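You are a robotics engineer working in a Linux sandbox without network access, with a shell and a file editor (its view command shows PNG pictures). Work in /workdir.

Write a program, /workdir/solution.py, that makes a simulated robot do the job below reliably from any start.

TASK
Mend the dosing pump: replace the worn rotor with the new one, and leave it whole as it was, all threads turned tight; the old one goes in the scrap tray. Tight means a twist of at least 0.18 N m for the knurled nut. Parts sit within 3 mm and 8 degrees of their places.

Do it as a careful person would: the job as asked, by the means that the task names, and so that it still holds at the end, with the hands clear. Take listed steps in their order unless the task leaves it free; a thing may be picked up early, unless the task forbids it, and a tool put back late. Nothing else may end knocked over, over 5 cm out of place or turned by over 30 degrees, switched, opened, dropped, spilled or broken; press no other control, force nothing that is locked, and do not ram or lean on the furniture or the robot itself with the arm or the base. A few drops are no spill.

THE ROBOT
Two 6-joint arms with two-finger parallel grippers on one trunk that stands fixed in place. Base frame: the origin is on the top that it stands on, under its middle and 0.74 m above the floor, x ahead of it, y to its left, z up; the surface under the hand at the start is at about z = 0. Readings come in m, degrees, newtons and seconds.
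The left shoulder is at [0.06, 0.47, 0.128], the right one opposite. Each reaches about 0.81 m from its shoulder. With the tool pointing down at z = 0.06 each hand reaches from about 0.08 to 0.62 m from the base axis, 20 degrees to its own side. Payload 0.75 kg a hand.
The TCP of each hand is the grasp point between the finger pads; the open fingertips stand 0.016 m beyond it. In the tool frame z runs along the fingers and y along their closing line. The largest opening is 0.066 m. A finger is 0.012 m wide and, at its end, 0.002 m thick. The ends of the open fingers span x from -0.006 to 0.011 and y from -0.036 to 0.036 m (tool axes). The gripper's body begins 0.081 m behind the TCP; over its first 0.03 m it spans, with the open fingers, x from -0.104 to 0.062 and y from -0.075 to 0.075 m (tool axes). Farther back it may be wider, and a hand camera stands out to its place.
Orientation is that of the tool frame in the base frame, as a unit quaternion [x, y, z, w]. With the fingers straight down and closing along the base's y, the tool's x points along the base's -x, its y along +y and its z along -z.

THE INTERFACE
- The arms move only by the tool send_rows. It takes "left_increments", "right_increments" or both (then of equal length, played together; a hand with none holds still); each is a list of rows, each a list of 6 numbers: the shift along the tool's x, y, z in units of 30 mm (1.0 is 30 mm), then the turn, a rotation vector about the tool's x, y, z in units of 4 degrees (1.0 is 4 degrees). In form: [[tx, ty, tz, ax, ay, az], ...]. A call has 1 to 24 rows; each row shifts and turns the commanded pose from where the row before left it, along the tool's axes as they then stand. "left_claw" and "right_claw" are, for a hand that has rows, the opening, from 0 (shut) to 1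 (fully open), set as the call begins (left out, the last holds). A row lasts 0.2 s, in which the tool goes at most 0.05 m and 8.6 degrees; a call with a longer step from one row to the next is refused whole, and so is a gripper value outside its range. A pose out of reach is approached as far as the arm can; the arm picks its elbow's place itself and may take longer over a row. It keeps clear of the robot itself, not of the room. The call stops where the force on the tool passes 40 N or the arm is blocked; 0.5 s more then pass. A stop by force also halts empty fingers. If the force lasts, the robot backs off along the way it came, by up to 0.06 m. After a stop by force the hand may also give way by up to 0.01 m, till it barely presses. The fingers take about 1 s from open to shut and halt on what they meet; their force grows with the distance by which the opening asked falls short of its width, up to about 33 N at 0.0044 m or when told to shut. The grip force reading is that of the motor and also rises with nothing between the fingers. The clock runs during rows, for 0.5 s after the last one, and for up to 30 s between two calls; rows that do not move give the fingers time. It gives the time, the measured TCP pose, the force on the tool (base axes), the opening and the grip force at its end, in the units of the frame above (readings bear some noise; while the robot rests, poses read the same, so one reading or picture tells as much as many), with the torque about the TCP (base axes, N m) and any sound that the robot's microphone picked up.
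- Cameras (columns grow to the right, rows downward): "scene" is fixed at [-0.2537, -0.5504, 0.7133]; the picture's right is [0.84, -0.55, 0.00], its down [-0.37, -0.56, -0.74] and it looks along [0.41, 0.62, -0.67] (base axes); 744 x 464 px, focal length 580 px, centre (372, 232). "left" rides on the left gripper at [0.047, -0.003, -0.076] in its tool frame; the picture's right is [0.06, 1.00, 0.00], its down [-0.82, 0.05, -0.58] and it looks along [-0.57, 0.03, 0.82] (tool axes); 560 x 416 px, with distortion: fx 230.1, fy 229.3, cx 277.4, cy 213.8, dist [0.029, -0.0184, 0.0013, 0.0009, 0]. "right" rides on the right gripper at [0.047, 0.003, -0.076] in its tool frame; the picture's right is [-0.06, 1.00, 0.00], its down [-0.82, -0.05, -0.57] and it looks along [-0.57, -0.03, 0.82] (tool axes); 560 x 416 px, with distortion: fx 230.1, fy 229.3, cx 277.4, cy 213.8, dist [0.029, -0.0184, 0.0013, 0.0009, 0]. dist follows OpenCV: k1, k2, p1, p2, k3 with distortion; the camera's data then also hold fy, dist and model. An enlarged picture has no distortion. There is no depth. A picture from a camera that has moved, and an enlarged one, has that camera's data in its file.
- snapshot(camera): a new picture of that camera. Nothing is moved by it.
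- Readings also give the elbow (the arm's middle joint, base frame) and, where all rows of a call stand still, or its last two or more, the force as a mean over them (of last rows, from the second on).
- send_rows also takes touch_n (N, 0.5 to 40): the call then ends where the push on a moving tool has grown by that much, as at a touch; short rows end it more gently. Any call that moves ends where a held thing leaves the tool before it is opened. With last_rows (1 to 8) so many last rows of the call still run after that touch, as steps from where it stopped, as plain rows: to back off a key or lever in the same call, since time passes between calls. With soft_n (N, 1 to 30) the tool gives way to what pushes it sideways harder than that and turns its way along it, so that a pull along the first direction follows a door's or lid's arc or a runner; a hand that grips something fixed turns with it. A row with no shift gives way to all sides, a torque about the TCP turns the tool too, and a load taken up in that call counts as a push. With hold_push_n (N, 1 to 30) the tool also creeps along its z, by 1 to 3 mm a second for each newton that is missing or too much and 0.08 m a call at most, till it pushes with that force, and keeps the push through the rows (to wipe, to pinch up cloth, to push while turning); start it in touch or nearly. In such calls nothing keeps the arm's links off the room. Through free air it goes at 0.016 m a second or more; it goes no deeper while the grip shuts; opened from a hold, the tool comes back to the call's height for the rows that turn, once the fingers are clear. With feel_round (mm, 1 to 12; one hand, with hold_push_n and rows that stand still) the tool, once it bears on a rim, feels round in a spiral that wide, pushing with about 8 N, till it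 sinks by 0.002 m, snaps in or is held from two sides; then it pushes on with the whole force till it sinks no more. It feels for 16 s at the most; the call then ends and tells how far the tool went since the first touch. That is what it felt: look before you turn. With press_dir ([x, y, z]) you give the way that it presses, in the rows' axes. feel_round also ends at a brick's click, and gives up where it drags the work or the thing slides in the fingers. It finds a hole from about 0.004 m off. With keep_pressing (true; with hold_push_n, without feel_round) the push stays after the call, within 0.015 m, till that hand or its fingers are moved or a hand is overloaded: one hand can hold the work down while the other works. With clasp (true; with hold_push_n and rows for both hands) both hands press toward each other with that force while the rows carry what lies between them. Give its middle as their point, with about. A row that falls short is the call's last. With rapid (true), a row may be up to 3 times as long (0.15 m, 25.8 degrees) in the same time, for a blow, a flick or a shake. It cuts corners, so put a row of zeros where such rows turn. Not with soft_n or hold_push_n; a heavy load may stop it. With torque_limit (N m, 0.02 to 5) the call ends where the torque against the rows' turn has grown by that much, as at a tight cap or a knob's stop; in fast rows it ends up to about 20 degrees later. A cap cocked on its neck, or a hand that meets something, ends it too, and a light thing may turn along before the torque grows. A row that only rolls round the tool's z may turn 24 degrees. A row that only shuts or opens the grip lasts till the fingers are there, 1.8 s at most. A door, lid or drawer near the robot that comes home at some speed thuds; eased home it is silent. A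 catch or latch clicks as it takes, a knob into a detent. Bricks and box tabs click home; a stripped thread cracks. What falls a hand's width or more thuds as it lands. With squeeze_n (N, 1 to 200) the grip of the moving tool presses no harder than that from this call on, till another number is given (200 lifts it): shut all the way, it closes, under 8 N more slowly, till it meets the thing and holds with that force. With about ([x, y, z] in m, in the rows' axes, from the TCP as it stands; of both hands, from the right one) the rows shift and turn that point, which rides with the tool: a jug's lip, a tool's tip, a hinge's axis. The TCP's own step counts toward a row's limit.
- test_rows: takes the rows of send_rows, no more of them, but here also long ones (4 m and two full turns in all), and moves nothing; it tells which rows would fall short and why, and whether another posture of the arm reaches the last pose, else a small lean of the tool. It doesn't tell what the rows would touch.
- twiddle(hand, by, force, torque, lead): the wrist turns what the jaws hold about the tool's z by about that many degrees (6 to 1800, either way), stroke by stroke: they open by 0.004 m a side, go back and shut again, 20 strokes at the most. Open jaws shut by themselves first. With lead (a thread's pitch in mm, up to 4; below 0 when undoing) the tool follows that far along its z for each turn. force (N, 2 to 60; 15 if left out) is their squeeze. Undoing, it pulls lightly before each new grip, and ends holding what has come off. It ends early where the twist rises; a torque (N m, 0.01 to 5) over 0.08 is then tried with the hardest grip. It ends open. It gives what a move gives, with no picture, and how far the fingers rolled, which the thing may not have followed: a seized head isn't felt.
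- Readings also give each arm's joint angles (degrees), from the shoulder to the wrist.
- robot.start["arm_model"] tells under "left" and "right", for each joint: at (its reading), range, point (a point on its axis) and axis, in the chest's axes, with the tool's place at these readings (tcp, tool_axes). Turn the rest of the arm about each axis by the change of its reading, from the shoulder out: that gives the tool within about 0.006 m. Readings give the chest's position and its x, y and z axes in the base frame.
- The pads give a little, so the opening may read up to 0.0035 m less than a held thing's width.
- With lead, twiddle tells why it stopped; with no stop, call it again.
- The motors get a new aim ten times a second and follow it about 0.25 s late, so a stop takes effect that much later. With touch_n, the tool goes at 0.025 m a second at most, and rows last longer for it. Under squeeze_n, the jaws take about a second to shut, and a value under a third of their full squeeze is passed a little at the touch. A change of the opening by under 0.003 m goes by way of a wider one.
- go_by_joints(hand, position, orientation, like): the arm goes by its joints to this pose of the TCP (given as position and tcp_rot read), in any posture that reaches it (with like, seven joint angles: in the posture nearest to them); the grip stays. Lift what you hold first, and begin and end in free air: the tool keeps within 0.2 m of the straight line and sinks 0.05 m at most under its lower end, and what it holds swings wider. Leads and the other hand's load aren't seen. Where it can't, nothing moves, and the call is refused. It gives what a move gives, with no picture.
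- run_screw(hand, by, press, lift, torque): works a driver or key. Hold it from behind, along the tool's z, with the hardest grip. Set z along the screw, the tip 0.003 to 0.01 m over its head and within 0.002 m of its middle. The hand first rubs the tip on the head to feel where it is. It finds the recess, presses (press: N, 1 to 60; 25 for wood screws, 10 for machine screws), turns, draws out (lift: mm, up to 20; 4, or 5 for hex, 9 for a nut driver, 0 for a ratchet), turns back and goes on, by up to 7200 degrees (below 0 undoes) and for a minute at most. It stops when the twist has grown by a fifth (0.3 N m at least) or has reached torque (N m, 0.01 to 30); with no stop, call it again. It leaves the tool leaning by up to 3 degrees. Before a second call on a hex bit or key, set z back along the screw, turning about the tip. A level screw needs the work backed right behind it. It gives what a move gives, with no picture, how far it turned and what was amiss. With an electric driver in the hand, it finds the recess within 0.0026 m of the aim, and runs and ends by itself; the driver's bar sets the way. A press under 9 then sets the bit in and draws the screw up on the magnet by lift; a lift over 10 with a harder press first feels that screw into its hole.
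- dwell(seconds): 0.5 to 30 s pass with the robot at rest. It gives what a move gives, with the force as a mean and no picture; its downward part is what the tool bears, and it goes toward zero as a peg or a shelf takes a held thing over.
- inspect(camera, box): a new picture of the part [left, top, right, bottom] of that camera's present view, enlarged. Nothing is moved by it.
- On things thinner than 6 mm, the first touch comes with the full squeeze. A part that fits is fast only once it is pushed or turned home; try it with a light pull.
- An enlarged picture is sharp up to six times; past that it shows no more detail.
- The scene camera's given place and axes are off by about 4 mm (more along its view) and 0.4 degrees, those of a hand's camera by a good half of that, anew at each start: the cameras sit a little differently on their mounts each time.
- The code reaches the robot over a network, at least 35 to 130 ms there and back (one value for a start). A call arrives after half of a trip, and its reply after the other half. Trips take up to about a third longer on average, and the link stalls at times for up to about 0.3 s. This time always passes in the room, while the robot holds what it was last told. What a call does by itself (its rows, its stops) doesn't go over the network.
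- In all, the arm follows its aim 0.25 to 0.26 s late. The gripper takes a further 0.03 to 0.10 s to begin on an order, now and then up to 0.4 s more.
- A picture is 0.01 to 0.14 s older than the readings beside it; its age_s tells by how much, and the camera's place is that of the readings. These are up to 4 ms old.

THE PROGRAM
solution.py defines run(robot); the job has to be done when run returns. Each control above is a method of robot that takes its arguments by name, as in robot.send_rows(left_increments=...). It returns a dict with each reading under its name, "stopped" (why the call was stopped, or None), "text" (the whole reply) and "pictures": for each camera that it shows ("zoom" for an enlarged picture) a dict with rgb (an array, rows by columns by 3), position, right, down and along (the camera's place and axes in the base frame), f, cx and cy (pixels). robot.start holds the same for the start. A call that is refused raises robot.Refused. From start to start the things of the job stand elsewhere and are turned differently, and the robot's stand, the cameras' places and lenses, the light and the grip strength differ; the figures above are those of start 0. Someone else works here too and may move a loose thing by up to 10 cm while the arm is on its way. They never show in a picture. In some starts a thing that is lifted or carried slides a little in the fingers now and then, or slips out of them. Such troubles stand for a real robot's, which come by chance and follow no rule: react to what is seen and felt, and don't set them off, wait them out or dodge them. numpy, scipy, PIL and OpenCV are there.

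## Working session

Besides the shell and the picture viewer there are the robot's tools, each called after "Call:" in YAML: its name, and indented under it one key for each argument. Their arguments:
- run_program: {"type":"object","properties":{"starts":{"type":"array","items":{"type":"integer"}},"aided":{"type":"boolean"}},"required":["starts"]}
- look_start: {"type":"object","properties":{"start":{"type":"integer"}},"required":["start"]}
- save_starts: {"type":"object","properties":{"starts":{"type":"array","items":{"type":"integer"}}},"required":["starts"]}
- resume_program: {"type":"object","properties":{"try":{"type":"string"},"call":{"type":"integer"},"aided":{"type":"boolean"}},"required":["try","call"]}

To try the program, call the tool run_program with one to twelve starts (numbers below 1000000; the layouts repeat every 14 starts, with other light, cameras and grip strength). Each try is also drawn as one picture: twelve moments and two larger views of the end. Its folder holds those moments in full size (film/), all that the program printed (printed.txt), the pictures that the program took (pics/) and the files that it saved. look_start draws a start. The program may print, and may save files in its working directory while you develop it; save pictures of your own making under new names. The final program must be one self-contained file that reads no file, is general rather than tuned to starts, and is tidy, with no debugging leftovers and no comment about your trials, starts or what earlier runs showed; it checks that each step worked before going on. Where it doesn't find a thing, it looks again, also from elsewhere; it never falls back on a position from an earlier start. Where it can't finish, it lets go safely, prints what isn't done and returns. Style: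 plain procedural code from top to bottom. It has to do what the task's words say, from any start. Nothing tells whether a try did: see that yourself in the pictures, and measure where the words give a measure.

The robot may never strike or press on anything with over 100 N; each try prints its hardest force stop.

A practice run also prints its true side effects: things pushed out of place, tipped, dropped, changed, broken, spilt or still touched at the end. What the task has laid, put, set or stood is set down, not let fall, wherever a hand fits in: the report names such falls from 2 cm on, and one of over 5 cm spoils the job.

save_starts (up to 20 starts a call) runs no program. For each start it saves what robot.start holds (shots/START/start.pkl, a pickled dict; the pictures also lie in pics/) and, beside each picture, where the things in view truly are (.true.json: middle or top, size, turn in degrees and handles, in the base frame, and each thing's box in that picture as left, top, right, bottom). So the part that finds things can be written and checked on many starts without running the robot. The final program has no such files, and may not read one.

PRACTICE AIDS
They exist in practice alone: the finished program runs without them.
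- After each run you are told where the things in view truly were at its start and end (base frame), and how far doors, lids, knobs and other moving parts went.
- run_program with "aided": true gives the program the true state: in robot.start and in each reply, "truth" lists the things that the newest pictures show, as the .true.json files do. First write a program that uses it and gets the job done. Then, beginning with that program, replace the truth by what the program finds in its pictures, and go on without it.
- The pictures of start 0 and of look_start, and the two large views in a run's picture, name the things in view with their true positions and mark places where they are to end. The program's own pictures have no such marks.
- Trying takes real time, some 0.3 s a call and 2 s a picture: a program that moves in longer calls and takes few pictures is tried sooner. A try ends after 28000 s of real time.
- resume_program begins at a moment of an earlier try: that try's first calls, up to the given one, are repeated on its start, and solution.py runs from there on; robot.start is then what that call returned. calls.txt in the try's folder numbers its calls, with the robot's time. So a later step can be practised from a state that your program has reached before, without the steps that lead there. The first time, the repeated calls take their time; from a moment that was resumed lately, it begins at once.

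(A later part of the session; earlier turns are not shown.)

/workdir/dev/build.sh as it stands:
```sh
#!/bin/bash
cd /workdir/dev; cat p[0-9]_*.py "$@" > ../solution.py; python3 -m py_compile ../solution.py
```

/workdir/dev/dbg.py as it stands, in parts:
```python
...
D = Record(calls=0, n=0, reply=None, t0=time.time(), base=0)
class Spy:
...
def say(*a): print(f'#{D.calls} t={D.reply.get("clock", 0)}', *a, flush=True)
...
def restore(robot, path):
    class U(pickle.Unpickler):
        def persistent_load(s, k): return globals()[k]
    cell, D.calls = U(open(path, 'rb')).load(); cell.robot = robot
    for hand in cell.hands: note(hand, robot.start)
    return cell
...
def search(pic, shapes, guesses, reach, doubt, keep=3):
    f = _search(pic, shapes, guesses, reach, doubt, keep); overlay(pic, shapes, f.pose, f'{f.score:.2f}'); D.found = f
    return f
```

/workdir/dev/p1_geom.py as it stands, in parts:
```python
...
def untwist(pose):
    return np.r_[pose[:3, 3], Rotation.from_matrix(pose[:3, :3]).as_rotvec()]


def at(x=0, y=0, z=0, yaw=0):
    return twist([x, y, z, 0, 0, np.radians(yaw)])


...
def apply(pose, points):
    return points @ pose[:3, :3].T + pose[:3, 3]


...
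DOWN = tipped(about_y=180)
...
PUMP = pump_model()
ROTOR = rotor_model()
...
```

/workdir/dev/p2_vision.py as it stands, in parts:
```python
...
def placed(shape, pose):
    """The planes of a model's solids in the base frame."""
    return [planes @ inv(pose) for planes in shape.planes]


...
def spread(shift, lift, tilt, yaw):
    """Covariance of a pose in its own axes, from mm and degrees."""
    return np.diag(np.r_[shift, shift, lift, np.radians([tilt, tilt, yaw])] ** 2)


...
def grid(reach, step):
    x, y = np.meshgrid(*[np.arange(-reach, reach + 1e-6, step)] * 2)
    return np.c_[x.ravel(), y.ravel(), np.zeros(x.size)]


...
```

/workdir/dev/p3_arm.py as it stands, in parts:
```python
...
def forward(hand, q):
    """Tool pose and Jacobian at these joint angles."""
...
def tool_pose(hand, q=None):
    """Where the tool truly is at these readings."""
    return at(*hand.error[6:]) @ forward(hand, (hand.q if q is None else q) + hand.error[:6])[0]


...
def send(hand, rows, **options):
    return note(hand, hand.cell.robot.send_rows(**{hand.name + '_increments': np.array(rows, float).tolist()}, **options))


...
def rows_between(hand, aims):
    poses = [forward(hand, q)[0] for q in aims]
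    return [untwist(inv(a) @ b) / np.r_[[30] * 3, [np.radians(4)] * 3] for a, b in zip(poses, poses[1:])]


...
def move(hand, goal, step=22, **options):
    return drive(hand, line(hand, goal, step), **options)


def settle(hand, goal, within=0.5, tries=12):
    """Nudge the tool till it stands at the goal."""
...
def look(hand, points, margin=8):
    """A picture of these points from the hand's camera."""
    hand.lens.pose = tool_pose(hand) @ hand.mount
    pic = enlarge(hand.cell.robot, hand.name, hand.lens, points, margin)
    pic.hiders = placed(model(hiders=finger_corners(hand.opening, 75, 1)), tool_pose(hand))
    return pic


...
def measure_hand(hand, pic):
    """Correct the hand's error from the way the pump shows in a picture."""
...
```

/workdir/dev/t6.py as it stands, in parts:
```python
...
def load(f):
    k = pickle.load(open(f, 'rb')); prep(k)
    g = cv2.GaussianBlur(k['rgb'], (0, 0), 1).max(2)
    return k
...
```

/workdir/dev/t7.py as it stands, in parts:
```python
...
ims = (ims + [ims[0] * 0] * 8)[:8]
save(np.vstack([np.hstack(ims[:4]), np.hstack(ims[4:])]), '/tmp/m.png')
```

```bash
cd /workdir; grep -E "TRY|->|grasp|dosing|#3[67]" runs/014_start0/printed.txt | sed "s/\[('dosing pump', //; s/'new rotor', //" | cut -c1-170 | head -60
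```

```text
#362 t=0 meas False 0.38 [182.5 193.4 133.4 yaw -15.0 tilt 0.8] [0. 0. 0.] pump [132.9 0.7 0.0 yaw -90.8 tilt 0.0]
#364 t=0 found 0.64 [183.9 189.2 4.4 yaw -15.5 tilt 0.1] [ 1.35 -1.51  0.43 -0.02  0.05 -0.5 ] [0.11 0.05 0.23 0.16 0.28 0.18]
#379 t=0 found 0.64 [184.4 189.5 4.6 yaw -15.0 tilt 0.0] [ 0.39  0.39  0.21  0.05 -0.01  0.51] [0.11 0.06 0.18 0.16 0.33 0.19]
#382 t=0 grasp [0.3 -0.0 32.4 yaw -0.6 tilt 0.3]
#388 t=0 grasp [-0.2 0.0 32.1 yaw -0.8 tilt 1.2]
#391 t=0 grasp [0.1 0.2 31.6 yaw -0.7 tilt 1.0]
#403 t=607.3 TRY 0 0 0 False 12 [ 0.21  0.29 82.95  0.14 -0.25  0.16] [3.4, -19.4, 1.2]
#404 t=609.4  -> [-0.09  0.02 77.46 -0.19 -0.26 -0.14] [-0.2, 0.9, 4.2]
#405 t=613.3  -> [ 0.56  0.36 66.44 -0.18 -0.58 -0.11] [0.4, -2.3, 12.3]
#405 t=613.3 [0.134, 0.002, 0.05], -90.0, 0), ([0.134, 0.001, 0.082], -91.0, 1)]
#409 t=0 grasp [-0.0 0.4 31.6 yaw -0.8 tilt 1.6]
#411 t=618.6 TRY 0 0.7 0 True 2 [ 0.08  0.38 82.01 -0.02  0.02  0.09] [-1.9, 15.1, -2.1]
#412 t=620.4  -> [ 1.64  0.79 78.89  0.14 -0.14  0.1 ] [-0.2, -3.7, 6.0]
#413 t=624.5  -> [ 0.86  0.36 66.88  0.07 -0.38  0.14] [0.3, -6.0, 13.6]
#413 t=624.5 [0.134, 0.002, 0.05], -90.0, 0), ([0.134, 0.001, 0.082], -91.0, 1)]
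#417 t=0 grasp [-0.0 0.4 31.5 yaw -0.7 tilt 1.7]
#425 t=634.6 TRY 0 -0.7 0 True 8 [ 0.   -0.67 81.38 -0.01  0.21  0.19] [-0.6, -0.1, -5.9]
#426 t=635.8  -> [ 1.96 -0.14 80.78 -0.01 -0.44  0.21] [2.0, -12.4, 2.0]
#426 t=635.8 [0.134, 0.002, 0.05], -90.0, 0), ([0.133, 0.0, 0.096], -91.0, 1)]
#430 t=0 grasp [-0.2 0.2 31.9 yaw -0.4 tilt 1.6]
#442 t=647.9 TRY 1.3 0 0 False 12 [ 1.82 -1.31 82.59  0.06  0.06  0.  ] [-0.8, 3.4, 4.2]
#443 t=649.4  -> [ 1.37 -1.66 80.2  -0.02  0.14  0.01] [-1.5, 12.3, -3.9]
#443 t=649.4 [0.134, 0.002, 0.05], -90.0, 0), ([0.131, 0.001, 0.096], -91.0, 2)]
#447 t=0 grasp [-0.2 0.3 31.9 yaw -0.4 tilt 1.6]
#449 t=654.2 TRY 0 1.3 0 True 2 [ 0.12  1.2  81.87 -0.05 -0.08  0.02] [2.1, -11.2, -3.9]
#450 t=656.3  -> [-0.19  0.8  76.47 -0.05 -0.24 -0.12] [-0.9, 4.0, 1.4]
#451 t=659.4  -> [-0.12  0.72 66.65 -0.04 -0.08 -0.1 ] [-0.5, 6.2, -3.2]
#451 t=659.4 [0.134, 0.002, 0.05], -90.0, 0), ([0.134, 0.002, 0.082], -90.0, 1)]
#455 t=0 grasp [-0.2 0.2 32.0 yaw -0.3 tilt 1.6]
#467 t=672.4 TRY 0 -1.3 0 False 12 [ 0.32 -0.8  82.86 -0.06 -0.14 -0.12] [-3.1, 15.3, -3.3]
#468 t=674.1  -> [ 0.15 -0.45 78.85  0.03 -0.21  0.37] [0.0, 0.2, 5.1]
#469 t=678.2  -> [ 0.79 -0.12 66.52  0.04 -0.37  0.57] [0.4, 0.2, 9.9]
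#469 t=678.2 [0.134, 0.002, 0.05], -90.0, 0), ([0.133, 0.002, 0.082], -90.0, 1)]
#473 t=0 grasp [-0.1 0.3 31.6 yaw -0.5 tilt 1.7]
#485 t=691.4 TRY 0 0 5 False 12 [-0.48  0.86 82.3   0.28  0.03  4.77] [3.4, -19.4, -0.7]
#486 t=693.6  -> [ 0.47  0.44 77.29  0.03  0.1   4.7 ] [-0.1, -2.4, 4.9]
#487 t=697.7  -> [ 0.03  0.38 66.79 -0.12 -0.38  5.07] [-1.3, 6.2, -4.1]
#487 t=697.7 [0.134, 0.002, 0.05], -90.0, 0), ([0.134, 0.002, 0.082], -85.0, 1)]
#491 t=0 grasp [-0.1 0.3 32.1 yaw -0.4 tilt 1.2]
#496 t=705.6 TRY 0 0 -10 True 5 [-0.19  0.18 82.75 -0.21  0.11 -9.87] [1.6, -7.5, -3.8]
#497 t=706.7  -> [ 1.24  0.61 83.55  0.04 -0.46 -9.87] [0.4, -3.5, 1.0]
#497 t=706.7 [0.134, 0.002, 0.05], -90.0, 0), ([0.134, 0.001, 0.099], -100.0, 1)]
#501 t=0 grasp [-0.1 0.3 31.7 yaw -0.4 tilt 1.5]
#505 t=712.5 TRY 0 2 0 True 4 [-0.44  1.87 82.01  0.05  0.3  -0.08] [1.5, -8.9, -5.1]
#506 t=713.9  -> [ 0.5   1.54 80.61 -0.04 -0.11 -0.4 ] [2.3, -12.3, 3.2]
#506 t=713.9 [0.134, 0.002, 0.05], -90.0, 0), ([0.135, 0.001, 0.096], -91.0, 1)]
#510 t=0 grasp [-0.2 0.3 32.0 yaw -0.3 tilt 1.5]
#520 t=724.4 TRY 2.2 0 0 True 10 [ 2.46  0.   81.38  0.15 -0.12  0.11] [3.4, -19.2, 1.3]
#521 t=726.4  -> [ 0.87 -0.4  75.18 -0.02  0.2  -0.36] [0.1, -1.8, 3.7]
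#522 t=729.8  -> [ 0.99 -0.54 66.27 -0.1   0.28 -0.18] [2.0, -1.8, 16.1]
#522 t=729.8 [0.134, 0.002, 0.05], -90.0, 0), ([0.133, 0.001, 0.082], -91.0, 2)]
```

```bash
cd /workdir/dev; cat > x8.py <<'EOF'
def run(robot):
    robot = Spy(robot)
    cell = restore(robot, '/workdir/runs/013_start0/ck_empty.pkl')
    L, R = cell.hands
    move(L, at(133, 100, 200) @ DOWN); move(L, at(133, 0, 140, -90) @ DOWN)
    log = []
    for j, d, n in [(1, 0.12, 26), (2, 0.06, 26), (4, 0.06, 24), (0, 0.05, 22), (3, 0.05, 16)]:
        aim = L.aim.copy(); t = []
        for s in [-1] * (n // 2 + 4) + [1] * n + [-1] * n + [1] * (n // 2 + 4):
            new = aim.copy(); new[j] += np.radians(d) * s
            r = send(L, rows_between(L, [aim, new])); aim = new
            t.append(np.r_[r['clock'], np.degrees(aim), np.degrees(L.q), r['left_wrist_force'], r['left_moment']])
        L.aim = aim; log.append((j, np.array(t)))
    pickle.dump((log, forward(L, L.q)[1]), open('steps.pkl', 'wb'))
EOF
./build.sh dbg.py x8.py
```

```text
(no output)
```

Call:
resume_program:
  try: "013_start0"
  call: 359
  aided: true

```text
start 0: the program ran to its end; ended at 865 s after 384 calls; force stops 0; side effects: none; picture: runs/015_start0/film.png
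truly, at the start (base frame, m): dosing pump middle [0.133, 0.001, 0.05], turned -91.0 degrees; new rotor middle [0.183, 0.191, 0.02], turned -15.0 degrees; pump cover middle [0.133, 0.001, 0.094], turned -91.0 degrees; knurled nut middle [0.134, 0.047, 0.104], turned -91.0 degrees; knurled nut middle [0.133, -0.045, 0.104], turned -91.0 degrees; worn rotor middle [0.133, 0.001, 0.082], turned -91.0 degrees; scrap tray top [0.11, -0.239, 0.004], turned -113.0 degrees; dosing pump leaflet middle [0.373, -0.095, 0.133], turned -93.0 degrees; scrap tray middle [0.11, -0.239, 0.015], turned -113.0 degrees; spares tray middle [0.123, 0.287, 0.007], turned -98.0 degrees
truly, at the end (base frame, m): dosing pump middle [0.134, 0.002, 0.05], turned -90.0 degrees; new rotor middle [0.183, 0.191, 0.02], turned -15.0 degrees; pump cover middle [0.114, 0.299, 0.014], turned -89.0 degrees; knurled nut middle [0.198, 0.125, 0.016], turned -147.0 degrees; knurled nut middle [0.149, 0.136, 0.016], turned 4.0 degrees; worn rotor middle [0.115, -0.222, 0.02], turned -180.0 degrees; scrap tray top [0.11, -0.239, 0.004], turned -113.0 degrees; scrap tray middle [0.11, -0.239, 0.015], turned -113.0 degrees; dosing pump leaflet middle [0.373, -0.095, 0.133], turned -93.0 degrees; spares tray middle [0.123, 0.287, 0.007], turned -98.0 degrees
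```

```bash
cd /workdir; python3 - <<'EOF'
import pickle, numpy as np
np.set_printoptions(precision=2, suppress=True, linewidth=170)
log,J=pickle.load(open('runs/015_start0/steps.pkl','rb'))
print(J[:3]*np.pi/180)
try:
    import matplotlib; matplotlib.use('Agg'); import matplotlib.pyplot as plt
    f,ax=plt.subplots(2,5,figsize=(16,7))
    for k,(j,t) in enumerate(log):
        ax[0,k].plot(t[:,1+j]-t[0,1+j],t[:,7+j]-t[0,7+j],'.-');ax[0,k].set_title(f'joint {j}');ax[0,k].grid()
        tau=np.c_[t[:,13:16],t[:,16:19]]@np.vstack([J[:3]/1000,J[3:]])
        ax[1,k].plot(t[:,1+j]-t[:,7+j],tau[:,j],'.-');ax[1,k].grid()
    plt.tight_layout();plt.savefig('/tmp/m.png',dpi=80)
except Exception as e:
    print(e)
    import cv2
    W=np.full((600,1500,3),255,np.uint8)
    for k,(j,t) in enumerate(log):
        tau=np.c_[t[:,13:16],t[:,16:19]]@np.vstack([J[:3]/1000,J[3:]])
        for r,(x,y) in enumerate([(t[:,1+j]-t[0,1+j],t[:,7+j]-t[0,7+j]),(t[:,1+j]-t[:,7+j],tau[:,j])]):
            P=np.c_[k*300+15+270*(x-x.min())/np.ptp(x), r*300+285-250*(y-y.min())/np.ptp(y)].astype(np.int32)
            cv2.polylines(W,[P],False,(200,100,0),1,cv2.LINE_AA)
            for p in P: cv2.circle(W,tuple(p.tolist()),2,(0,0,200),-1)
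            cv2.putText(W,f'j{j} x {x.min():.2f}..{x.max():.2f} y {y.min():.2f}..{y.max():.2f}',(k*300+5,r*300+18),0,0.45,(0,0,0),1,cv2.LINE_AA)
    cv2.imwrite('/tmp/m.png',W)
EOF
```

```text
[[-8.22  0.03 -0.58 -3.43 -0.48  0.  ]
 [-1.26 -0.18  4.08 -0.47  3.45  0.  ]
 [-0.   -8.32 -5.16 -0.09  0.04  0.  ]]
No module named 'matplotlib'
```

View /tmp/m.png

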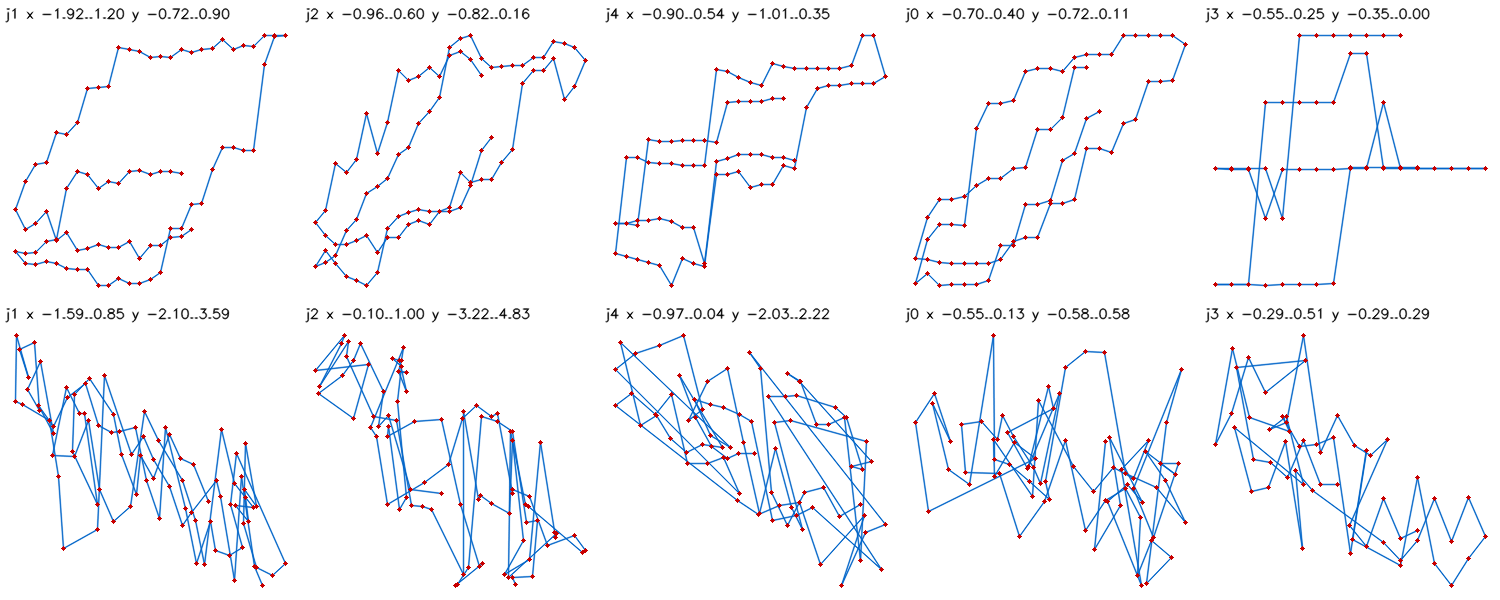

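```bash
cd /workdir; python3 - <<'EOF'
import pickle, numpy as np
np.set_printoptions(precision=2, suppress=True, linewidth=190)
log,J=pickle.load(open('runs/015_start0/steps.pkl','rb'))
for k in (2,0):
    j,t=log[k]
    tau=np.c_[t[:,13:16],t[:,16:19]+0]@np.vstack([J[:3]/1000,J[3:]])
    pos=np.radians(t[:,7:13]-t[0,7:13])@J[:3].T
    print('joint',j)
    for i in range(14,46): print(f'{t[i,1+j]-t[0,1+j]:5.2f}', t[i,7:12]-t[0,7:12], pos[i].round(1), tau[i,:5], t[i,13:16])
EOF
```

```text
joint 4
-0.84 [ 0.04  0.    0.03  0.09 -0.68] [-0.3 -2.3 -0.2] [-0.21 -0.36  0.13  0.    0.51] [0.3 1.  1.4]
-0.90 [ 0.02  0.01  0.03  0.09 -0.68] [-0.2 -2.3 -0.2] [-0.38  0.2   1.32 -0.05  1.12] [ 0.1  4.7 -0.1]
-0.84 [ 0.02  0.01  0.03  0.09 -0.68] [-0.2 -2.3 -0.2] [0.32 0.14 1.19 0.26 1.04] [-1.4  4.1  0. ]
-0.78 [ 0.03  0.03 -0.01  0.09 -0.66] [-0.2 -2.4 -0.2] [0.03 0.37 1.32 0.12 0.98] [-0.8  4.2 -0.6]
-0.72 [ 0.03  0.03 -0.01  0.09 -0.66] [-0.2 -2.4 -0.2] [ 0.15 -0.32  0.7   0.16  0.87] [-0.8  3.3  1. ]
-0.66 [ 0.03  0.05 -0.04  0.09 -0.65] [-0.2 -2.5 -0.2] [ 0.3  -0.08  0.74  0.21  0.75] [-1.1  2.9  0.4]
-0.60 [ 0.03  0.05 -0.03  0.09 -0.67] [-0.2 -2.5 -0.3] [ 0.35 -1.06 -2.13  0.23 -0.93] [ 0.3 -6.7  3.2]
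-0.54 [ 0.03  0.03  0.02  0.09 -0.7 ] [-0.2 -2.4 -0.4] [-0.07 -1.43 -2.23  0.   -0.84] [ 1.1 -6.   3.9]
-0.48 [ 0.03  0.03  0.02  0.09 -0.7 ] [-0.2 -2.4 -0.4] [ 0.32 -0.86 -1.72  0.21 -0.72] [ 0.1 -5.5  2.7]
-0.42 [-0.    0.02  0.23  0.09 -0.9 ] [ 0.  -2.2 -1.4] [-0.3  -1.16 -3.21 -0.06 -1.77] [  2.2 -10.7   3.5]
-0.36 [ 0.04  0.06  0.2   0.02 -0.41] [-0.3 -0.7 -1.5] [-0.35  1.13  2.43 -0.05  1.17] [-0.5  7.7 -3.3]
-0.30 [ 0.04  0.06  0.2   0.02 -0.41] [-0.3 -0.7 -1.5] [-0.13  1.22  2.49  0.02  1.17] [-0.9  7.7 -3.5]
-0.24 [ 0.04  0.05  0.18  0.02 -0.4 ] [-0.3 -0.7 -1.4] [-0.08  0.94  2.33  0.04  1.19] [-1.   7.7 -2.9]
-0.18 [ 0.    0.02  0.23  0.11 -0.48] [-0.3 -0.8 -1.4] [0.32 0.61 1.88 0.2  0.98] [-1.7  6.6 -2.2]
-0.12 [ 0.    0.02  0.21  0.11 -0.46] [-0.3 -0.8 -1.3] [-0.19  0.53  1.59 -0.01  0.82] [-0.5  5.7 -1.9]
-0.06 [ 0.    0.02  0.21  0.11 -0.46] [-0.3 -0.8 -1.3] [ 0.49 -0.22 -0.    0.24 -0.07] [-1.2  0.8 -0.1]
 0.00 [ 0.03  0.08  0.13  0.02 -0.36] [-0.2 -0.8 -1.3] [-0.02  0.01  0.17  0.03 -0.02] [-0.1  1.  -0.5]
 0.06 [ 0.03  0.06  0.16  0.02 -0.38] [-0.2 -0.7 -1.3] [0.03 0.62 0.62 0.07 0.07] [-0.3  1.2 -1.7]
 0.12 [-0.03  0.03  0.2   0.14 -0.05] [-0.3  0.6 -1.3] [-0.13  0.74  2.5   0.03  1.43] [-1.2  8.9 -2.5]
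 0.18 [-0.01  0.06  0.13  0.04  0.06] [-0.2  0.7 -1.2] [0.18 1.06 2.74 0.17 1.56] [-1.8  8.8 -2.9]
 0.24 [-0.    0.08  0.1   0.04  0.07] [-0.2  0.6 -1.2] [0.14 0.38 2.17 0.19 1.42] [-1.7  8.2 -1.5]
 0.30 [-0.    0.08  0.1   0.04  0.07] [-0.2  0.6 -1.2] [-0.6   0.08  0.99 -0.2   0.7 ] [ 0.6  4.2 -0.5]
 0.36 [-0.    0.11  0.06  0.04  0.08] [-0.2  0.5 -1.2] [0.23 0.19 1.05 0.12 0.7 ] [-1.1  3.9 -0.7]
 0.42 [-0.02  0.11  0.06  0.04  0.08] [-0.1  0.5 -1.2] [0.31 0.03 1.1  0.14 0.81] [-1.3  4.5 -0.4]
 0.48 [-0.02  0.11  0.06  0.04  0.08] [-0.1  0.5 -1.2] [-0.11 -1.52 -3.08 -0.05 -1.62] [ 1.6 -9.   3.8]
 0.54 [-0.04  0.05  0.17  0.11  0.12] [-0.2  1.1 -1.3] [0.12 0.08 0.89 0.1  0.41] [-0.8  4.  -1.1]
 0.48 [-0.01  0.1   0.06  0.09  0.35] [-0.4  1.4 -1.1] [-0.04  0.32  1.45  0.05  0.77] [-0.8  5.7 -1.6]
 0.42 [-0.01  0.1   0.06  0.09  0.35] [-0.4  1.4 -1.1] [0.33 0.37 1.4  0.2  0.73] [-1.5  5.2 -1.6]
 0.36 [-0.03  0.08  0.08  0.11  0.18] [-0.3  0.9 -1.1] [ 0.11 -1.4  -2.47  0.02 -1.08] [ 0.9 -7.1  3.8]
 0.30 [-0.03  0.09  0.09  0.11  0.16] [-0.3  0.9 -1.2] [-0.09 -0.71 -1.63  0.02 -0.72] [ 1.  -5.4  2.4]
 0.24 [-0.03  0.09  0.09  0.11  0.16] [-0.3  0.9 -1.2] [-0.03  0.31  0.55  0.08  0.29] [-0.2  1.5 -0.7]
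 0.18 [-0.03  0.09  0.09  0.11  0.16] [-0.3  0.9 -1.2] [-0.23 -0.3  -1.24 -0.06 -0.81] [ 1.1 -4.4  0.9]
joint 1
-1.68 [ 0.04 -0.51  0.01  0.09 -0.14] [-0.6 -0.4  4.2] [-0.11  1.8  -0.06  0.08 -1.15] [ 0.9 -4.4 -4.2]
-1.80 [ 0.01 -0.52 -0.06  0.16  0.03] [-0.6 -0.1  4.6] [-0.19  2.41  1.29  0.06 -0.42] [ 0.4 -0.2 -5.8]
-1.92 [ 0.04 -0.51 -0.27  0.09  0.14] [-0.6 -0.6  5.6] [ 0.12  0.85 -2.63  0.16 -2.35] [  1.8 -13.5  -0.7]
-1.80 [ 0.04 -0.59 -0.18  0.12 -0.03] [-0.6 -0.8  5.8] [-0.    0.82 -2.98  0.04 -2.62] [  2.2 -14.8  -0.6]
-1.68 [ 0.04 -0.59 -0.21  0.12  0.  ] [-0.6 -0.8  6. ] [-0.07  1.64  0.65  0.14 -0.57] [ 0.3 -0.9 -4.2]
-1.56 [ 0.04 -0.57 -0.24  0.12  0.01] [-0.6 -0.9  6. ] [ 0.15  0.08 -2.84  0.13 -2.25] [  1.6 -12.1   0.5]
-1.44 [ 0.   -0.58 -0.25  0.21 -0.04] [-0.6 -1.1  6.1] [ 0.15 -0.65 -3.85  0.12 -2.57] [  1.9 -14.7   2.5]
-1.32 [ 0.07 -0.62 -0.21  0.07 -0.23] [-0.6 -1.7  6.2] [ 0.08 -0.31 -2.25  0.12 -1.7 ] [ 1.1 -8.4  0.8]
-1.20 [ 0.02 -0.62 -0.26  0.12  0.08] [-0.5 -0.8  6.5] [0.48 1.84 1.93 0.33 0.36] [-1.6  3.7 -4.8]
-1.08 [ 0.02 -0.62 -0.28  0.12  0.1 ] [-0.5 -0.8  6.6] [-0.19  1.19  1.79  0.03  0.89] [-0.3  4.3 -2.5]
-0.96 [ 0.01 -0.72 -0.13  0.14 -0.1 ] [-0.5 -0.9  6.7] [0.42 0.29 0.7  0.29 0.61] [-1.2  1.6 -0.1]
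-0.84 [ 0.01 -0.72 -0.13  0.14 -0.1 ] [-0.5 -0.9  6.7] [-0.28 -0.63 -0.88 -0.07 -0.26] [ 1.  -2.2  1.8]
-0.72 [ 0.06 -0.68 -0.12  0.07 -0.25] [-0.6 -1.4  6.3] [ 0.04 -1.64 -2.78  0.05 -1.19] [ 1.1 -7.8  4.4]
-0.60 [ 0.04 -0.71 -0.08  0.19  0.08] [-1.  -0.1  6.3] [-0.53  1.45  3.81 -0.16  2.13] [-0.8 12.6 -4.1]
-0.48 [ 0.04 -0.71 -0.08  0.19  0.08] [-1.  -0.1  6.3] [-0.01  0.2   2.22  0.07  1.82] [-1.3  8.3 -0.3]
-0.36 [ 0.04 -0.69 -0.11  0.19  0.09] [-1.  -0.2  6.3] [-0.31 -0.11  1.81 -0.07  1.66] [-0.5  7.5  0.4]
-0.24 [ 0.05 -0.65 -0.16  0.19  0.1 ] [-1.  -0.4  6.2] [ 0.24 -0.35  1.14  0.15  1.41] [-1.3  4.8  1.5]
-0.12 [ 0.06 -0.36 -0.25  0.07  0.13] [-0.7 -0.6  4.3] [ 0.15 -0.28  1.14  0.08  1.19] [-1.1  5.1  0.8]
 0.00 [ 0.06 -0.36 -0.24  0.07  0.12] [-0.7 -0.6  4.2] [-0.49 -0.66  0.67 -0.16  1.09] [0.4 4.1 1.9]
 0.12 [ 0.09 -0.2  -0.16  0.05  0.04] [-0.8 -0.6  2.5] [-0.39  0.06  2.7  -0.08  2.11] [-0.9 11.1 -0.6]
 0.24 [ 0.09 -0.19 -0.13  0.05  0.01] [-0.8 -0.6  2.3] [-0.24 -0.31  1.97 -0.03  1.89] [-0.9  8.6  0.8]
 0.36 [ 0.01  0.03 -0.2   0.19  0.04] [-0.6 -0.8  0.8] [-0.48  1.11  3.28 -0.08  2.09] [-0.7 10.8 -2.7]
 0.48 [ 0.03  0.17 -0.25  0.16  0.11] [-0.7 -0.8 -0.1] [ 0.1  -0.69  1.18  0.12  1.39] [-1.2  6.4  1.5]
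 0.60 [ 0.03  0.17 -0.23  0.16  0.09] [-0.7 -0.8 -0.2] [-0.4  -1.71 -1.47 -0.15 -0.05] [ 1.1 -2.2  4.5]
 0.72 [ 0.03  0.15 -0.1   0.19 -0.18] [-0.7 -1.2 -0.7] [ 0.29 -1.89 -1.73  0.09 -0.19] [-0.2 -2.9  4.8]
 0.84 [ 0.03  0.15 -0.07  0.18 -0.22] [-0.7 -1.2 -0.9] [ 0.21 -1.62 -1.27  0.15  0.08] [-0.3 -1.8  4.3]
 0.96 [ 0.04  0.71 -0.07  0.14  0.12] [-0.8 -0.1 -5.5] [0.06 0.9  3.78 0.08 2.38] [-2.2 13.7 -3. ]
 1.08 [ 0.05  0.89 -0.23  0.11  0.25] [-0.8 -0.3 -6.2] [ 0.17 -0.26  2.24  0.06  2.01] [-1.8  9.7  0.4]
 1.20 [ 0.04  0.89 -0.22  0.11  0.24] [-0.7 -0.3 -6.3] [-0.06 -1.25 -0.33 -0.06  0.61] [-0.1  1.3  3.3]
 1.08 [ 0.04  0.9  -0.2   0.11  0.22] [-0.7 -0.3 -6.4] [-0.18 -1.42 -1.01 -0.09  0.1 ] [ 0.5 -0.9  3.6]
 0.96 [ 0.04  0.9  -0.19  0.11  0.2 ] [-0.7 -0.3 -6.5] [-0.14 -1.32 -1.3  -0.08 -0.23] [ 0.6 -2.3  3.3]
 0.84 [ 0.04  0.82 -0.05  0.14 -0.02] [-0.7 -0.5 -6.6] [-0.11 -0.66 -0.31  0.06  0.32] [ 0.2 -0.1  2.1]
```

```bash
cd /workdir/dev; cat > x8.py <<'EOF'
def run(robot):
    robot = Spy(robot)
    cell = restore(robot, '/workdir/runs/013_start0/ck_empty.pkl')
    L, R = cell.hands
    move(L, at(133, 100, 200) @ DOWN); move(L, at(133, 0, 140, -90) @ DOWN)
    p0 = np.array(D.reply['left_position'])
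    def show(tag, r): print(tag, ((r['left_position'] - p0) * 1000).round(1), r['left_joint angles'], r['left_wrist_force'], r['left_moment'])
    for k in range(8): show('z1', send(L, [[0] * 6]))
    for k in range(5): show('z8', send(L, [[0] * 6] * 8))
    for k in range(4): show('dw', robot.dwell(seconds=0.5))
    for k in range(8): show('tiny', send(L, [[0, 0, 1e-4 * (-1) ** k, 0, 0, 0]]))
    for k in range(8): show('0.1', send(L, [[0, 0, 0.1 / 30 * (-1) ** k, 0, 0, 0]]))
EOF
./build.sh dbg.py x8.py
```

```text
(no output)
```

Call:
resume_program:
  try: "013_start0"
  call: 359
  aided: true

```text
start 0: the program ran to its end; ended at 605 s after 35 calls; force stops 0; side effects: none; picture: runs/016_start0/film.png
truly, at the start (base frame, m): dosing pump middle [0.133, 0.001, 0.05], turned -91.0 degrees; new rotor middle [0.183, 0.191, 0.02], turned -15.0 degrees; pump cover middle [0.133, 0.001, 0.094], turned -91.0 degrees; knurled nut middle [0.134, 0.047, 0.104], turned -91.0 degrees; knurled nut middle [0.133, -0.045, 0.104], turned -91.0 degrees; worn rotor middle [0.133, 0.001, 0.082], turned -91.0 degrees; scrap tray top [0.11, -0.239, 0.004], turned -113.0 degrees; dosing pump leaflet middle [0.373, -0.095, 0.133], turned -93.0 degrees; scrap tray middle [0.11, -0.239, 0.015], turned -113.0 degrees; spares tray middle [0.123, 0.287, 0.007], turned -98.0 degrees
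truly, at the end (base frame, m): dosing pump middle [0.134, 0.002, 0.05], turned -90.0 degrees; new rotor middle [0.183, 0.191, 0.02], turned -15.0 degrees; pump cover middle [0.114, 0.299, 0.014], turned -89.0 degrees; knurled nut middle [0.198, 0.125, 0.016], turned -147.0 degrees; knurled nut middle [0.149, 0.136, 0.016], turned 4.0 degrees; worn rotor middle [0.115, -0.222, 0.02], turned -180.0 degrees; scrap tray top [0.11, -0.239, 0.004], turned -113.0 degrees; scrap tray middle [0.11, -0.239, 0.015], turned -113.0 degrees; dosing pump leaflet middle [0.373, -0.095, 0.133], turned -93.0 degrees; spares tray middle [0.123, 0.287, 0.007], turned -98.0 degrees
4.6, 0.0, 72.6, -1.3, 83.3, -8.1] [-0.5, 9.8, -1.9] [-0.26, 0.01, 0.02]
z8 [-0.1 -1.1  0.5] [81.9, 24.6, 0.0, 72.5, -1.3, 83.4, -8.1] [-1.1, 9.7, -1.5] [-0.25, 0.0, 0.03]
z8 [-0.1 -1.2  0.5] [81.9, 24.6, 0.0, 72.5, -1.3, 83.4, -8.1] [-0.5, 7.2, -1.5] [-0.15, 0.02, 0.0]
z8 [-0.1 -1.3  0.4] [81.9, 24.7, 0.0, 72.4, -1.3, 83.4, -8.1] [-0.8, 7.3, -1.7] [-0.17, -0.01, 0.03]
z8 [-0.2 -1.4  0.4] [81.9, 24.7, 0.0, 72.4, -1.3, 83.4, -8.1] [-0.1, 6.5, -1.0] [-0.12, -0.02, 0.04]
dw [-0.2 -1.4  0.3] [81.9, 24.7, 0.0, 72.4, -1.3, 83.4, -8.1] [-0.4, 6.9, 0.0] [-0.15, 0.01, 0.0]
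dw [-0.2 -1.5  0.3] [81.9, 24.7, 0.0, 72.4, -1.3, 83.4, -8.1] [-0.7, 5.1, -1.0] [-0.13, -0.02, -0.02]
dw [-0.2 -1.5  0.3] [81.9, 24.7, 0.0, 72.4, -1.3, 83.4, -8.1] [-0.5, 6.7, -0.6] [-0.11, -0.03, 0.02]
dw [-0.2 -1.5  0.2] [81.9, 24.7, 0.0, 72.4, -1.3, 83.4, -8.1] [-0.6, 5.0, -0.4] [-0.12, -0.02, 0.01]
tiny [-0.3 -1.5  0.2] [81.9, 24.7, 0.0, 72.4, -1.3, 83.4, -8.1] [-0.5, 5.1, -1.0] [-0.13, 0.0, 0.02]
tiny [-0.3 -1.5  0.2] [81.9, 24.7, 0.0, 72.4, -1.3, 83.4, -8.1] [-0.3, 4.7, -0.3] [-0.11, 0.0, -0.01]
tiny [-0.3 -1.6  0.2] [81.9, 24.7, 0.0, 72.4, -1.3, 83.4, -8.1] [-0.1, 4.8, 0.1] [-0.08, -0.01, 0.02]
tiny [-0.3 -1.6  0.1] [81.9, 24.8, 0.0, 72.4, -1.3, 83.4, -8.1] [0.0, 4.4, -0.9] [-0.11, -0.03, 0.0]
tiny [-0.3 -1.6  0.1] [82.0, 24.8, 0.0, 72.3, -1.3, 83.4, -8.1] [-0.2, 3.4, -0.1] [-0.06, 0.0, 0.01]
tiny [-0.3 -1.6  0.1] [82.0, 24.8, 0.0, 72.3, -1.3, 83.4, -8.1] [-0.4, 3.8, -0.9] [-0.09, 0.0, 0.03]
tiny [-0.3 -1.6  0. ] [82.0, 24.8, 0.0, 72.3, -1.3, 83.4, -8.1] [-0.4, 3.8, 0.4] [-0.08, 0.0, 0.02]
tiny [-0.3 -1.6  0. ] [82.0, 24.8, 0.0, 72.3, -1.3, 83.4, -8.1] [-0.4, 3.4, 0.2] [-0.09, 0.02, 0.06]
0.1 [-0.3 -1.6  0. ] [82.0, 24.8, 0.0, 72.3, -1.3, 83.4, -8.1] [-0.3, 4.3, -0.4] [-0.07, -0.02, 0.0]
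0.1 [-0.4 -1.4  0. ] [82.0, 24.8, 0.0, 72.3, -1.3, 83.5, -8.2] [-1.7, 14.8, -4.7] [-0.38, -0.05, -0.02]
0.1 [-0.4 -1.5  0.1] [82.0, 24.8, 0.0, 72.3, -1.3, 83.5, -8.2] [-1.1, 8.8, -1.9] [-0.05, 0.02, 0.02]
0.1 [-0.4 -1.6  0.1] [82.0, 24.8, 0.0, 72.3, -1.3, 83.5, -8.2] [-0.3, 8.2, -1.1] [-0.05, 0.01, 0.06]
0.1 [-0.4 -1.6  0.1] [82.0, 24.8, 0.0, 72.3, -1.3, 83.5, -8.2] [-0.6, 8.6, -1.1] [-0.04, 0.03, 0.02]
0.1 [-0.3 -1.7  0.1] [82.0, 24.8, 0.0, 72.2, -1.3, 83.5, -8.2] [-1.4, 13.3, -4.0] [-0.34, -0.09, 0.02]
0.1 [-0.3 -1.7  0.2] [82.0, 24.8, 0.0, 72.2, -1.3, 83.6, -8.2] [-0.6, 6.1, -2.0] [-0.24, -0.02, 0.01]
0.1 [-0.3 -1.7  0.2] [82.0, 24.8, 0.0, 72.2, -1.3, 83.6, -8.2] [-2.1, 13.4, -3.1] [-0.34, -0.04, -0.03]
```

```bash
cd /workdir/dev
grep checkpoint ../runs/014_start0/printed.txt; cat > x9.py <<'EOF'
def run(robot):
    robot = Spy(robot)
    cell = restore(robot, '/workdir/runs/014_start0/ck_rot.pkl')
    L, R = cell.hands
    H = L; G = Record(grasp=at(-0.2, 0, 32.1) @ DOWN @ at(yaw=0), shape=ROTOR)
    def meas():
        pic = look(H, apply(cell.pump, PUMP.corners), 8); T0 = tool_pose(H)
        if G.grasp is not None: pic.hiders += placed(G.shape, T0 @ G.grasp)
        measure_hand(H, pic)
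    def tr(): return [(t.get('centre'), t['yaw'], t.get('tilt')) for t in D.reply['truth'] if t['name'] in ('dosing pump', 'new rotor')]
    def find(shape, pose, doubt, reach=4):
        pic = look(H, apply(pose, shape.corners), 15)
        f = search(pic, [(shape, at())], [pose], reach, doubt); return f.pose
    def regrasp(): G.grasp = inv(tool_pose(L)) @ find(ROTOR, tool_pose(L) @ G.grasp, spread(1.5, 1.5, 3, 3), 2); say('grasp', round(D.found.score, 2), untwist(G.grasp @ DOWN) * [1, 1, 1, 57.3, 57.3, 57.3])
    def goal(z, dx=0, dy=0, yaw=0): return cell.pump @ at(dx, dy, z, yaw) @ inv(G.grasp)
    def rel(): return untwist(inv(cell.pump) @ tool_pose(L) @ G.grasp) * [1, 1, 1, 57.3, 57.3, 57.3]
    for dx, dy, yaw, push, wide in [(0, 0, 0, 8, 3), (0, 1.5, 0, 8, 3), (0, -1.5, 0, 8, 3), (2.5, 1.5, 0, 8, 3), (-2, -2, 0, 8, 4), (0, 1.5, 0, 4, 2), (0, -1.5, 0, 4, 2), (1, 1, 0, 14, 2)]:
        cell.pump_doubt = spread(1, 0, 0, 0.7)
        move(L, goal(84, dx, dy, yaw), step=4); meas(); regrasp(); c = D.calls
        ok = settle(L, goal(82.5, dx, dy, yaw), 0.6, 4)
        say('TRY', dx, dy, yaw, ok, D.calls - c, rel())
        r = send(L, [[0] * 6] * 6, hold_push_n=push, feel_round=wide); L.aim = L.q; say(' ->', rel(), r['left_wrist_force'], tr())
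        move(L, at(z=84 - rel()[2]) @ tool_pose(L), step=3)
EOF
./build.sh dbg.py x9.py
```

```text
#388 t=0 checkpoint rot
```

Call:
resume_program:
  try: "014_start0"
  call: 388
  aided: true

```text
start 0: the program ran to its end; ended at 745 s after 68 calls; force stops 0; side effects: doser rotor is still touched; picture: runs/017_start0/film.png
truly, at the start (base frame, m): dosing pump middle [0.133, 0.001, 0.05], turned -91.0 degrees; new rotor middle [0.183, 0.191, 0.02], turned -15.0 degrees; pump cover middle [0.133, 0.001, 0.094], turned -91.0 degrees; knurled nut middle [0.134, 0.047, 0.104], turned -91.0 degrees; knurled nut middle [0.133, -0.045, 0.104], turned -91.0 degrees; worn rotor middle [0.133, 0.001, 0.082], turned -91.0 degrees; scrap tray top [0.11, -0.239, 0.004], turned -113.0 degrees; dosing pump leaflet middle [0.373, -0.095, 0.133], turned -93.0 degrees; scrap tray middle [0.11, -0.239, 0.015], turned -113.0 degrees; spares tray middle [0.123, 0.287, 0.007], turned -98.0 degrees
truly, at the end (base frame, m): dosing pump middle [0.132, 0.013, 0.05], turned -89.0 degrees; new rotor middle [0.132, 0.013, 0.088], turned -92.0 degrees; pump cover middle [0.114, 0.298, 0.014], turned -89.0 degrees; knurled nut middle [0.198, 0.125, 0.016], turned -147.0 degrees; knurled nut middle [0.149, 0.136, 0.016], turned 4.0 degrees; worn rotor middle [0.115, -0.222, 0.02], turned -180.0 degrees; scrap tray top [0.11, -0.239, 0.004], turned -113.0 degrees; scrap tray middle [0.11, -0.239, 0.015], turned -113.0 degrees; dosing pump leaflet middle [0.373, -0.095, 0.133], turned -93.0 degrees; spares tray middle [0.123, 0.287, 0.007], turned -98.0 degrees
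d_rows {'hold_push_n': 8, 'feel_round': 3} ['the left tool went since the first touch: [-0.0004, 0.001, 0.0]']
#412 t=643.7  -> [ 1.05 -0.4  66.15  1.06 -3.29  3.15] [9.0, -17.3, 12.2] [([0.134, 0.002, 0.05], -90.0, 0), ([0.133, 0.002, 0.082], -87.0, 1)]
#416 t=0 grasp 0.55 [ 0.62  0.34 31.22 -0.84 -0.6  -0.66]
#420 t=651.3 TRY 2.5 1.5 0 False 4 [ 1.12  1.24 81.23 -0.    0.1  -0.09]
  #421 send_rows {'hold_push_n': 8, 'feel_round': 3} ['the left tool went since the first touch: [-0.0003, 0.0005, -0.0113]', 'stopped in row 6 (left hand): it sank and bears again, or is held from two sides; the commanded pose is now the measured one']
#421 t=654.7  -> [ 0.55  0.74 68.19 -0.14  1.57  0.23] [0.7, -7.7, 5.2] [([0.129, 0.007, 0.05], -89.0, 0), ([0.129, 0.006, 0.083], -89.0, 5)]
#425 t=0 grasp 0.6 [ 0.55  0.58 30.65 -1.33 -1.5  -0.71]
#427 t=660.1 TRY -2 -2 0 True 2 [-2.08 -1.81 81.75 -0.13 -0.11  0.12]
  #428 send_rows {'hold_push_n': 8, 'feel_round': 4} ['the left tool went since the first touch: [0.0023, -0.0006, -0.0128]', 'stopped in row 6 (left hand): it sank and bears again, or is held from two sides; the commanded pose is now the measured one']
#428 t=668.5  -> [ 0.58  0.91 68.47 -0.04  0.13 -0.02] [-0.7, -2.3, 3.3] [([0.129, 0.007, 0.05], -89.0, 0), ([0.129, 0.006, 0.083], -89.0, 4)]
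#432 t=0 grasp 0.62 [ 0.52  0.62 30.61 -1.43 -1.63 -0.76]
#436 t=675.4 TRY 0 1.5 0 False 4 [ 1.41  1.59 81.32 -0.18 -0.07  0.03]
  #437 send_rows {'hold_push_n': 4, 'feel_round': 2} ['the left tool went since the first touch: [0.0002, 0.0011, -0.0006]']
#437 t=694.2  -> [ 0.49  1.12 67.76 -0.38 -2.37 -1.33] [-2.0, -12.1, 14.0] [([0.129, 0.007, 0.05], -89.0, 0), ([0.129, 0.007, 0.082], -91.0, 2)]
#441 t=0 grasp 0.58 [ 0.38  0.5  30.61 -1.17 -1.97 -0.48]
#445 t=701.5 TRY 0 -1.5 0 False 4 [ 0.37 -1.35 82.95  0.11 -0.29  0.27]
  #446 send_rows {'hold_push_n': 4, 'feel_round': 2} ['the left tool went since the first touch: [-0.0001, -0.0007, -0.0002]']
#446 t=718.8  -> [ 2.13 -0.96 81.13  0.25 -0.96 -0.69] [1.7, -5.8, 13.9] [([0.129, 0.009, 0.05], -89.0, 0), ([0.127, 0.007, 0.095], -90.0, 3)]
#450 t=0 grasp 0.59 [ 0.36  0.6  30.73 -1.41 -1.88 -0.6 ]
#454 t=724.5 TRY 1 1 0 False 4 [ 0.59 -0.19 80.24  0.29  0.2  -0.37]
  #455 send_rows {'hold_push_n': 14, 'feel_round': 2} ['the left tool went since the first touch: [0.0012, 0.0011, -0.0009]']
#455 t=742.8  -> [ 0.51  0.67 66.88 -0.43 -2.29 -3.34] [-6.6, -2.9, 9.1] [([0.129, 0.009, 0.05], -89.0, 0), ([0.13, 0.009, 0.082], -92.0, 1)]
```

```bash
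cd /workdir; head -14 runs/017_start0/printed.txt | cut -c1-240
```

```text
#391 t=0 grasp 0.64 [ 0.08  0.05 31.88 -0.2  -0.3  -0.58]
#395 t=600.9 TRY 0 0 0 False 4 [ 1.24 -0.5  82.38  0.02 -0.33 -0.41]
  #396 send_rows {'hold_push_n': 8, 'feel_round': 3} ['the left tool went since the first touch: [-0.0001, 0.0034, -0.0134]', 'stopped in row 6 (left hand): it sank and bears again, or is held from two sides; the commanded pose is now the m
#396 t=608.4  -> [ 0.23 -0.21 66.33  0.62 -2.67 -0.32] [0.3, -3.6, 2.7] [([0.134, 0.002, 0.05], -90.0, 0), ([0.133, 0.002, 0.082], -91.0, 2)]
#400 t=0 grasp 0.65 [-0.05  0.06 32.09 -0.31 -0.48 -0.47]
#404 t=615.1 TRY 0 1.5 0 False 4 [ 1.26  1.44 83.86 -0.1  -0.27 -0.17]
  #405 send_rows {'hold_push_n': 8, 'feel_round': 3} ['the left tool went since the first touch: [-0.0002, 0.0, -0.0125]', 'stopped in row 6 (left hand): it sank and bears again, or is held from two sides; the commanded pose is now the meas
#405 t=619.8  -> [ 1.16  0.54 66.04 -0.34 -0.35 -0.11] [1.5, -11.9, 6.9] [([0.134, 0.002, 0.05], -90.0, 0), ([0.134, 0.001, 0.082], -91.0, 1)]
#409 t=0 grasp 0.62 [-0.03  0.12 32.09 -0.5  -0.39 -0.34]
#411 t=624.9 TRY 0 -1.5 0 True 2 [ 0.18 -1.71 82.6   0.04 -0.1   0.13]
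  #412 send_rows {'hold_push_n': 8, 'feel_round': 3} ['the left tool went since the first touch: [-0.0004, 0.001, 0.0]']
#412 t=643.7  -> [ 1.05 -0.4  66.15  1.06 -3.29  3.15] [9.0, -17.3, 12.2] [([0.134, 0.002, 0.05], -90.0, 0), ([0.133, 0.002, 0.082], -87.0, 1)]
#416 t=0 grasp 0.55 [ 0.62  0.34 31.22 -0.84 -0.6  -0.66]
#420 t=651.3 TRY 2.5 1.5 0 False 4 [ 1.12  1.24 81.23 -0.    0.1  -0.09]
```

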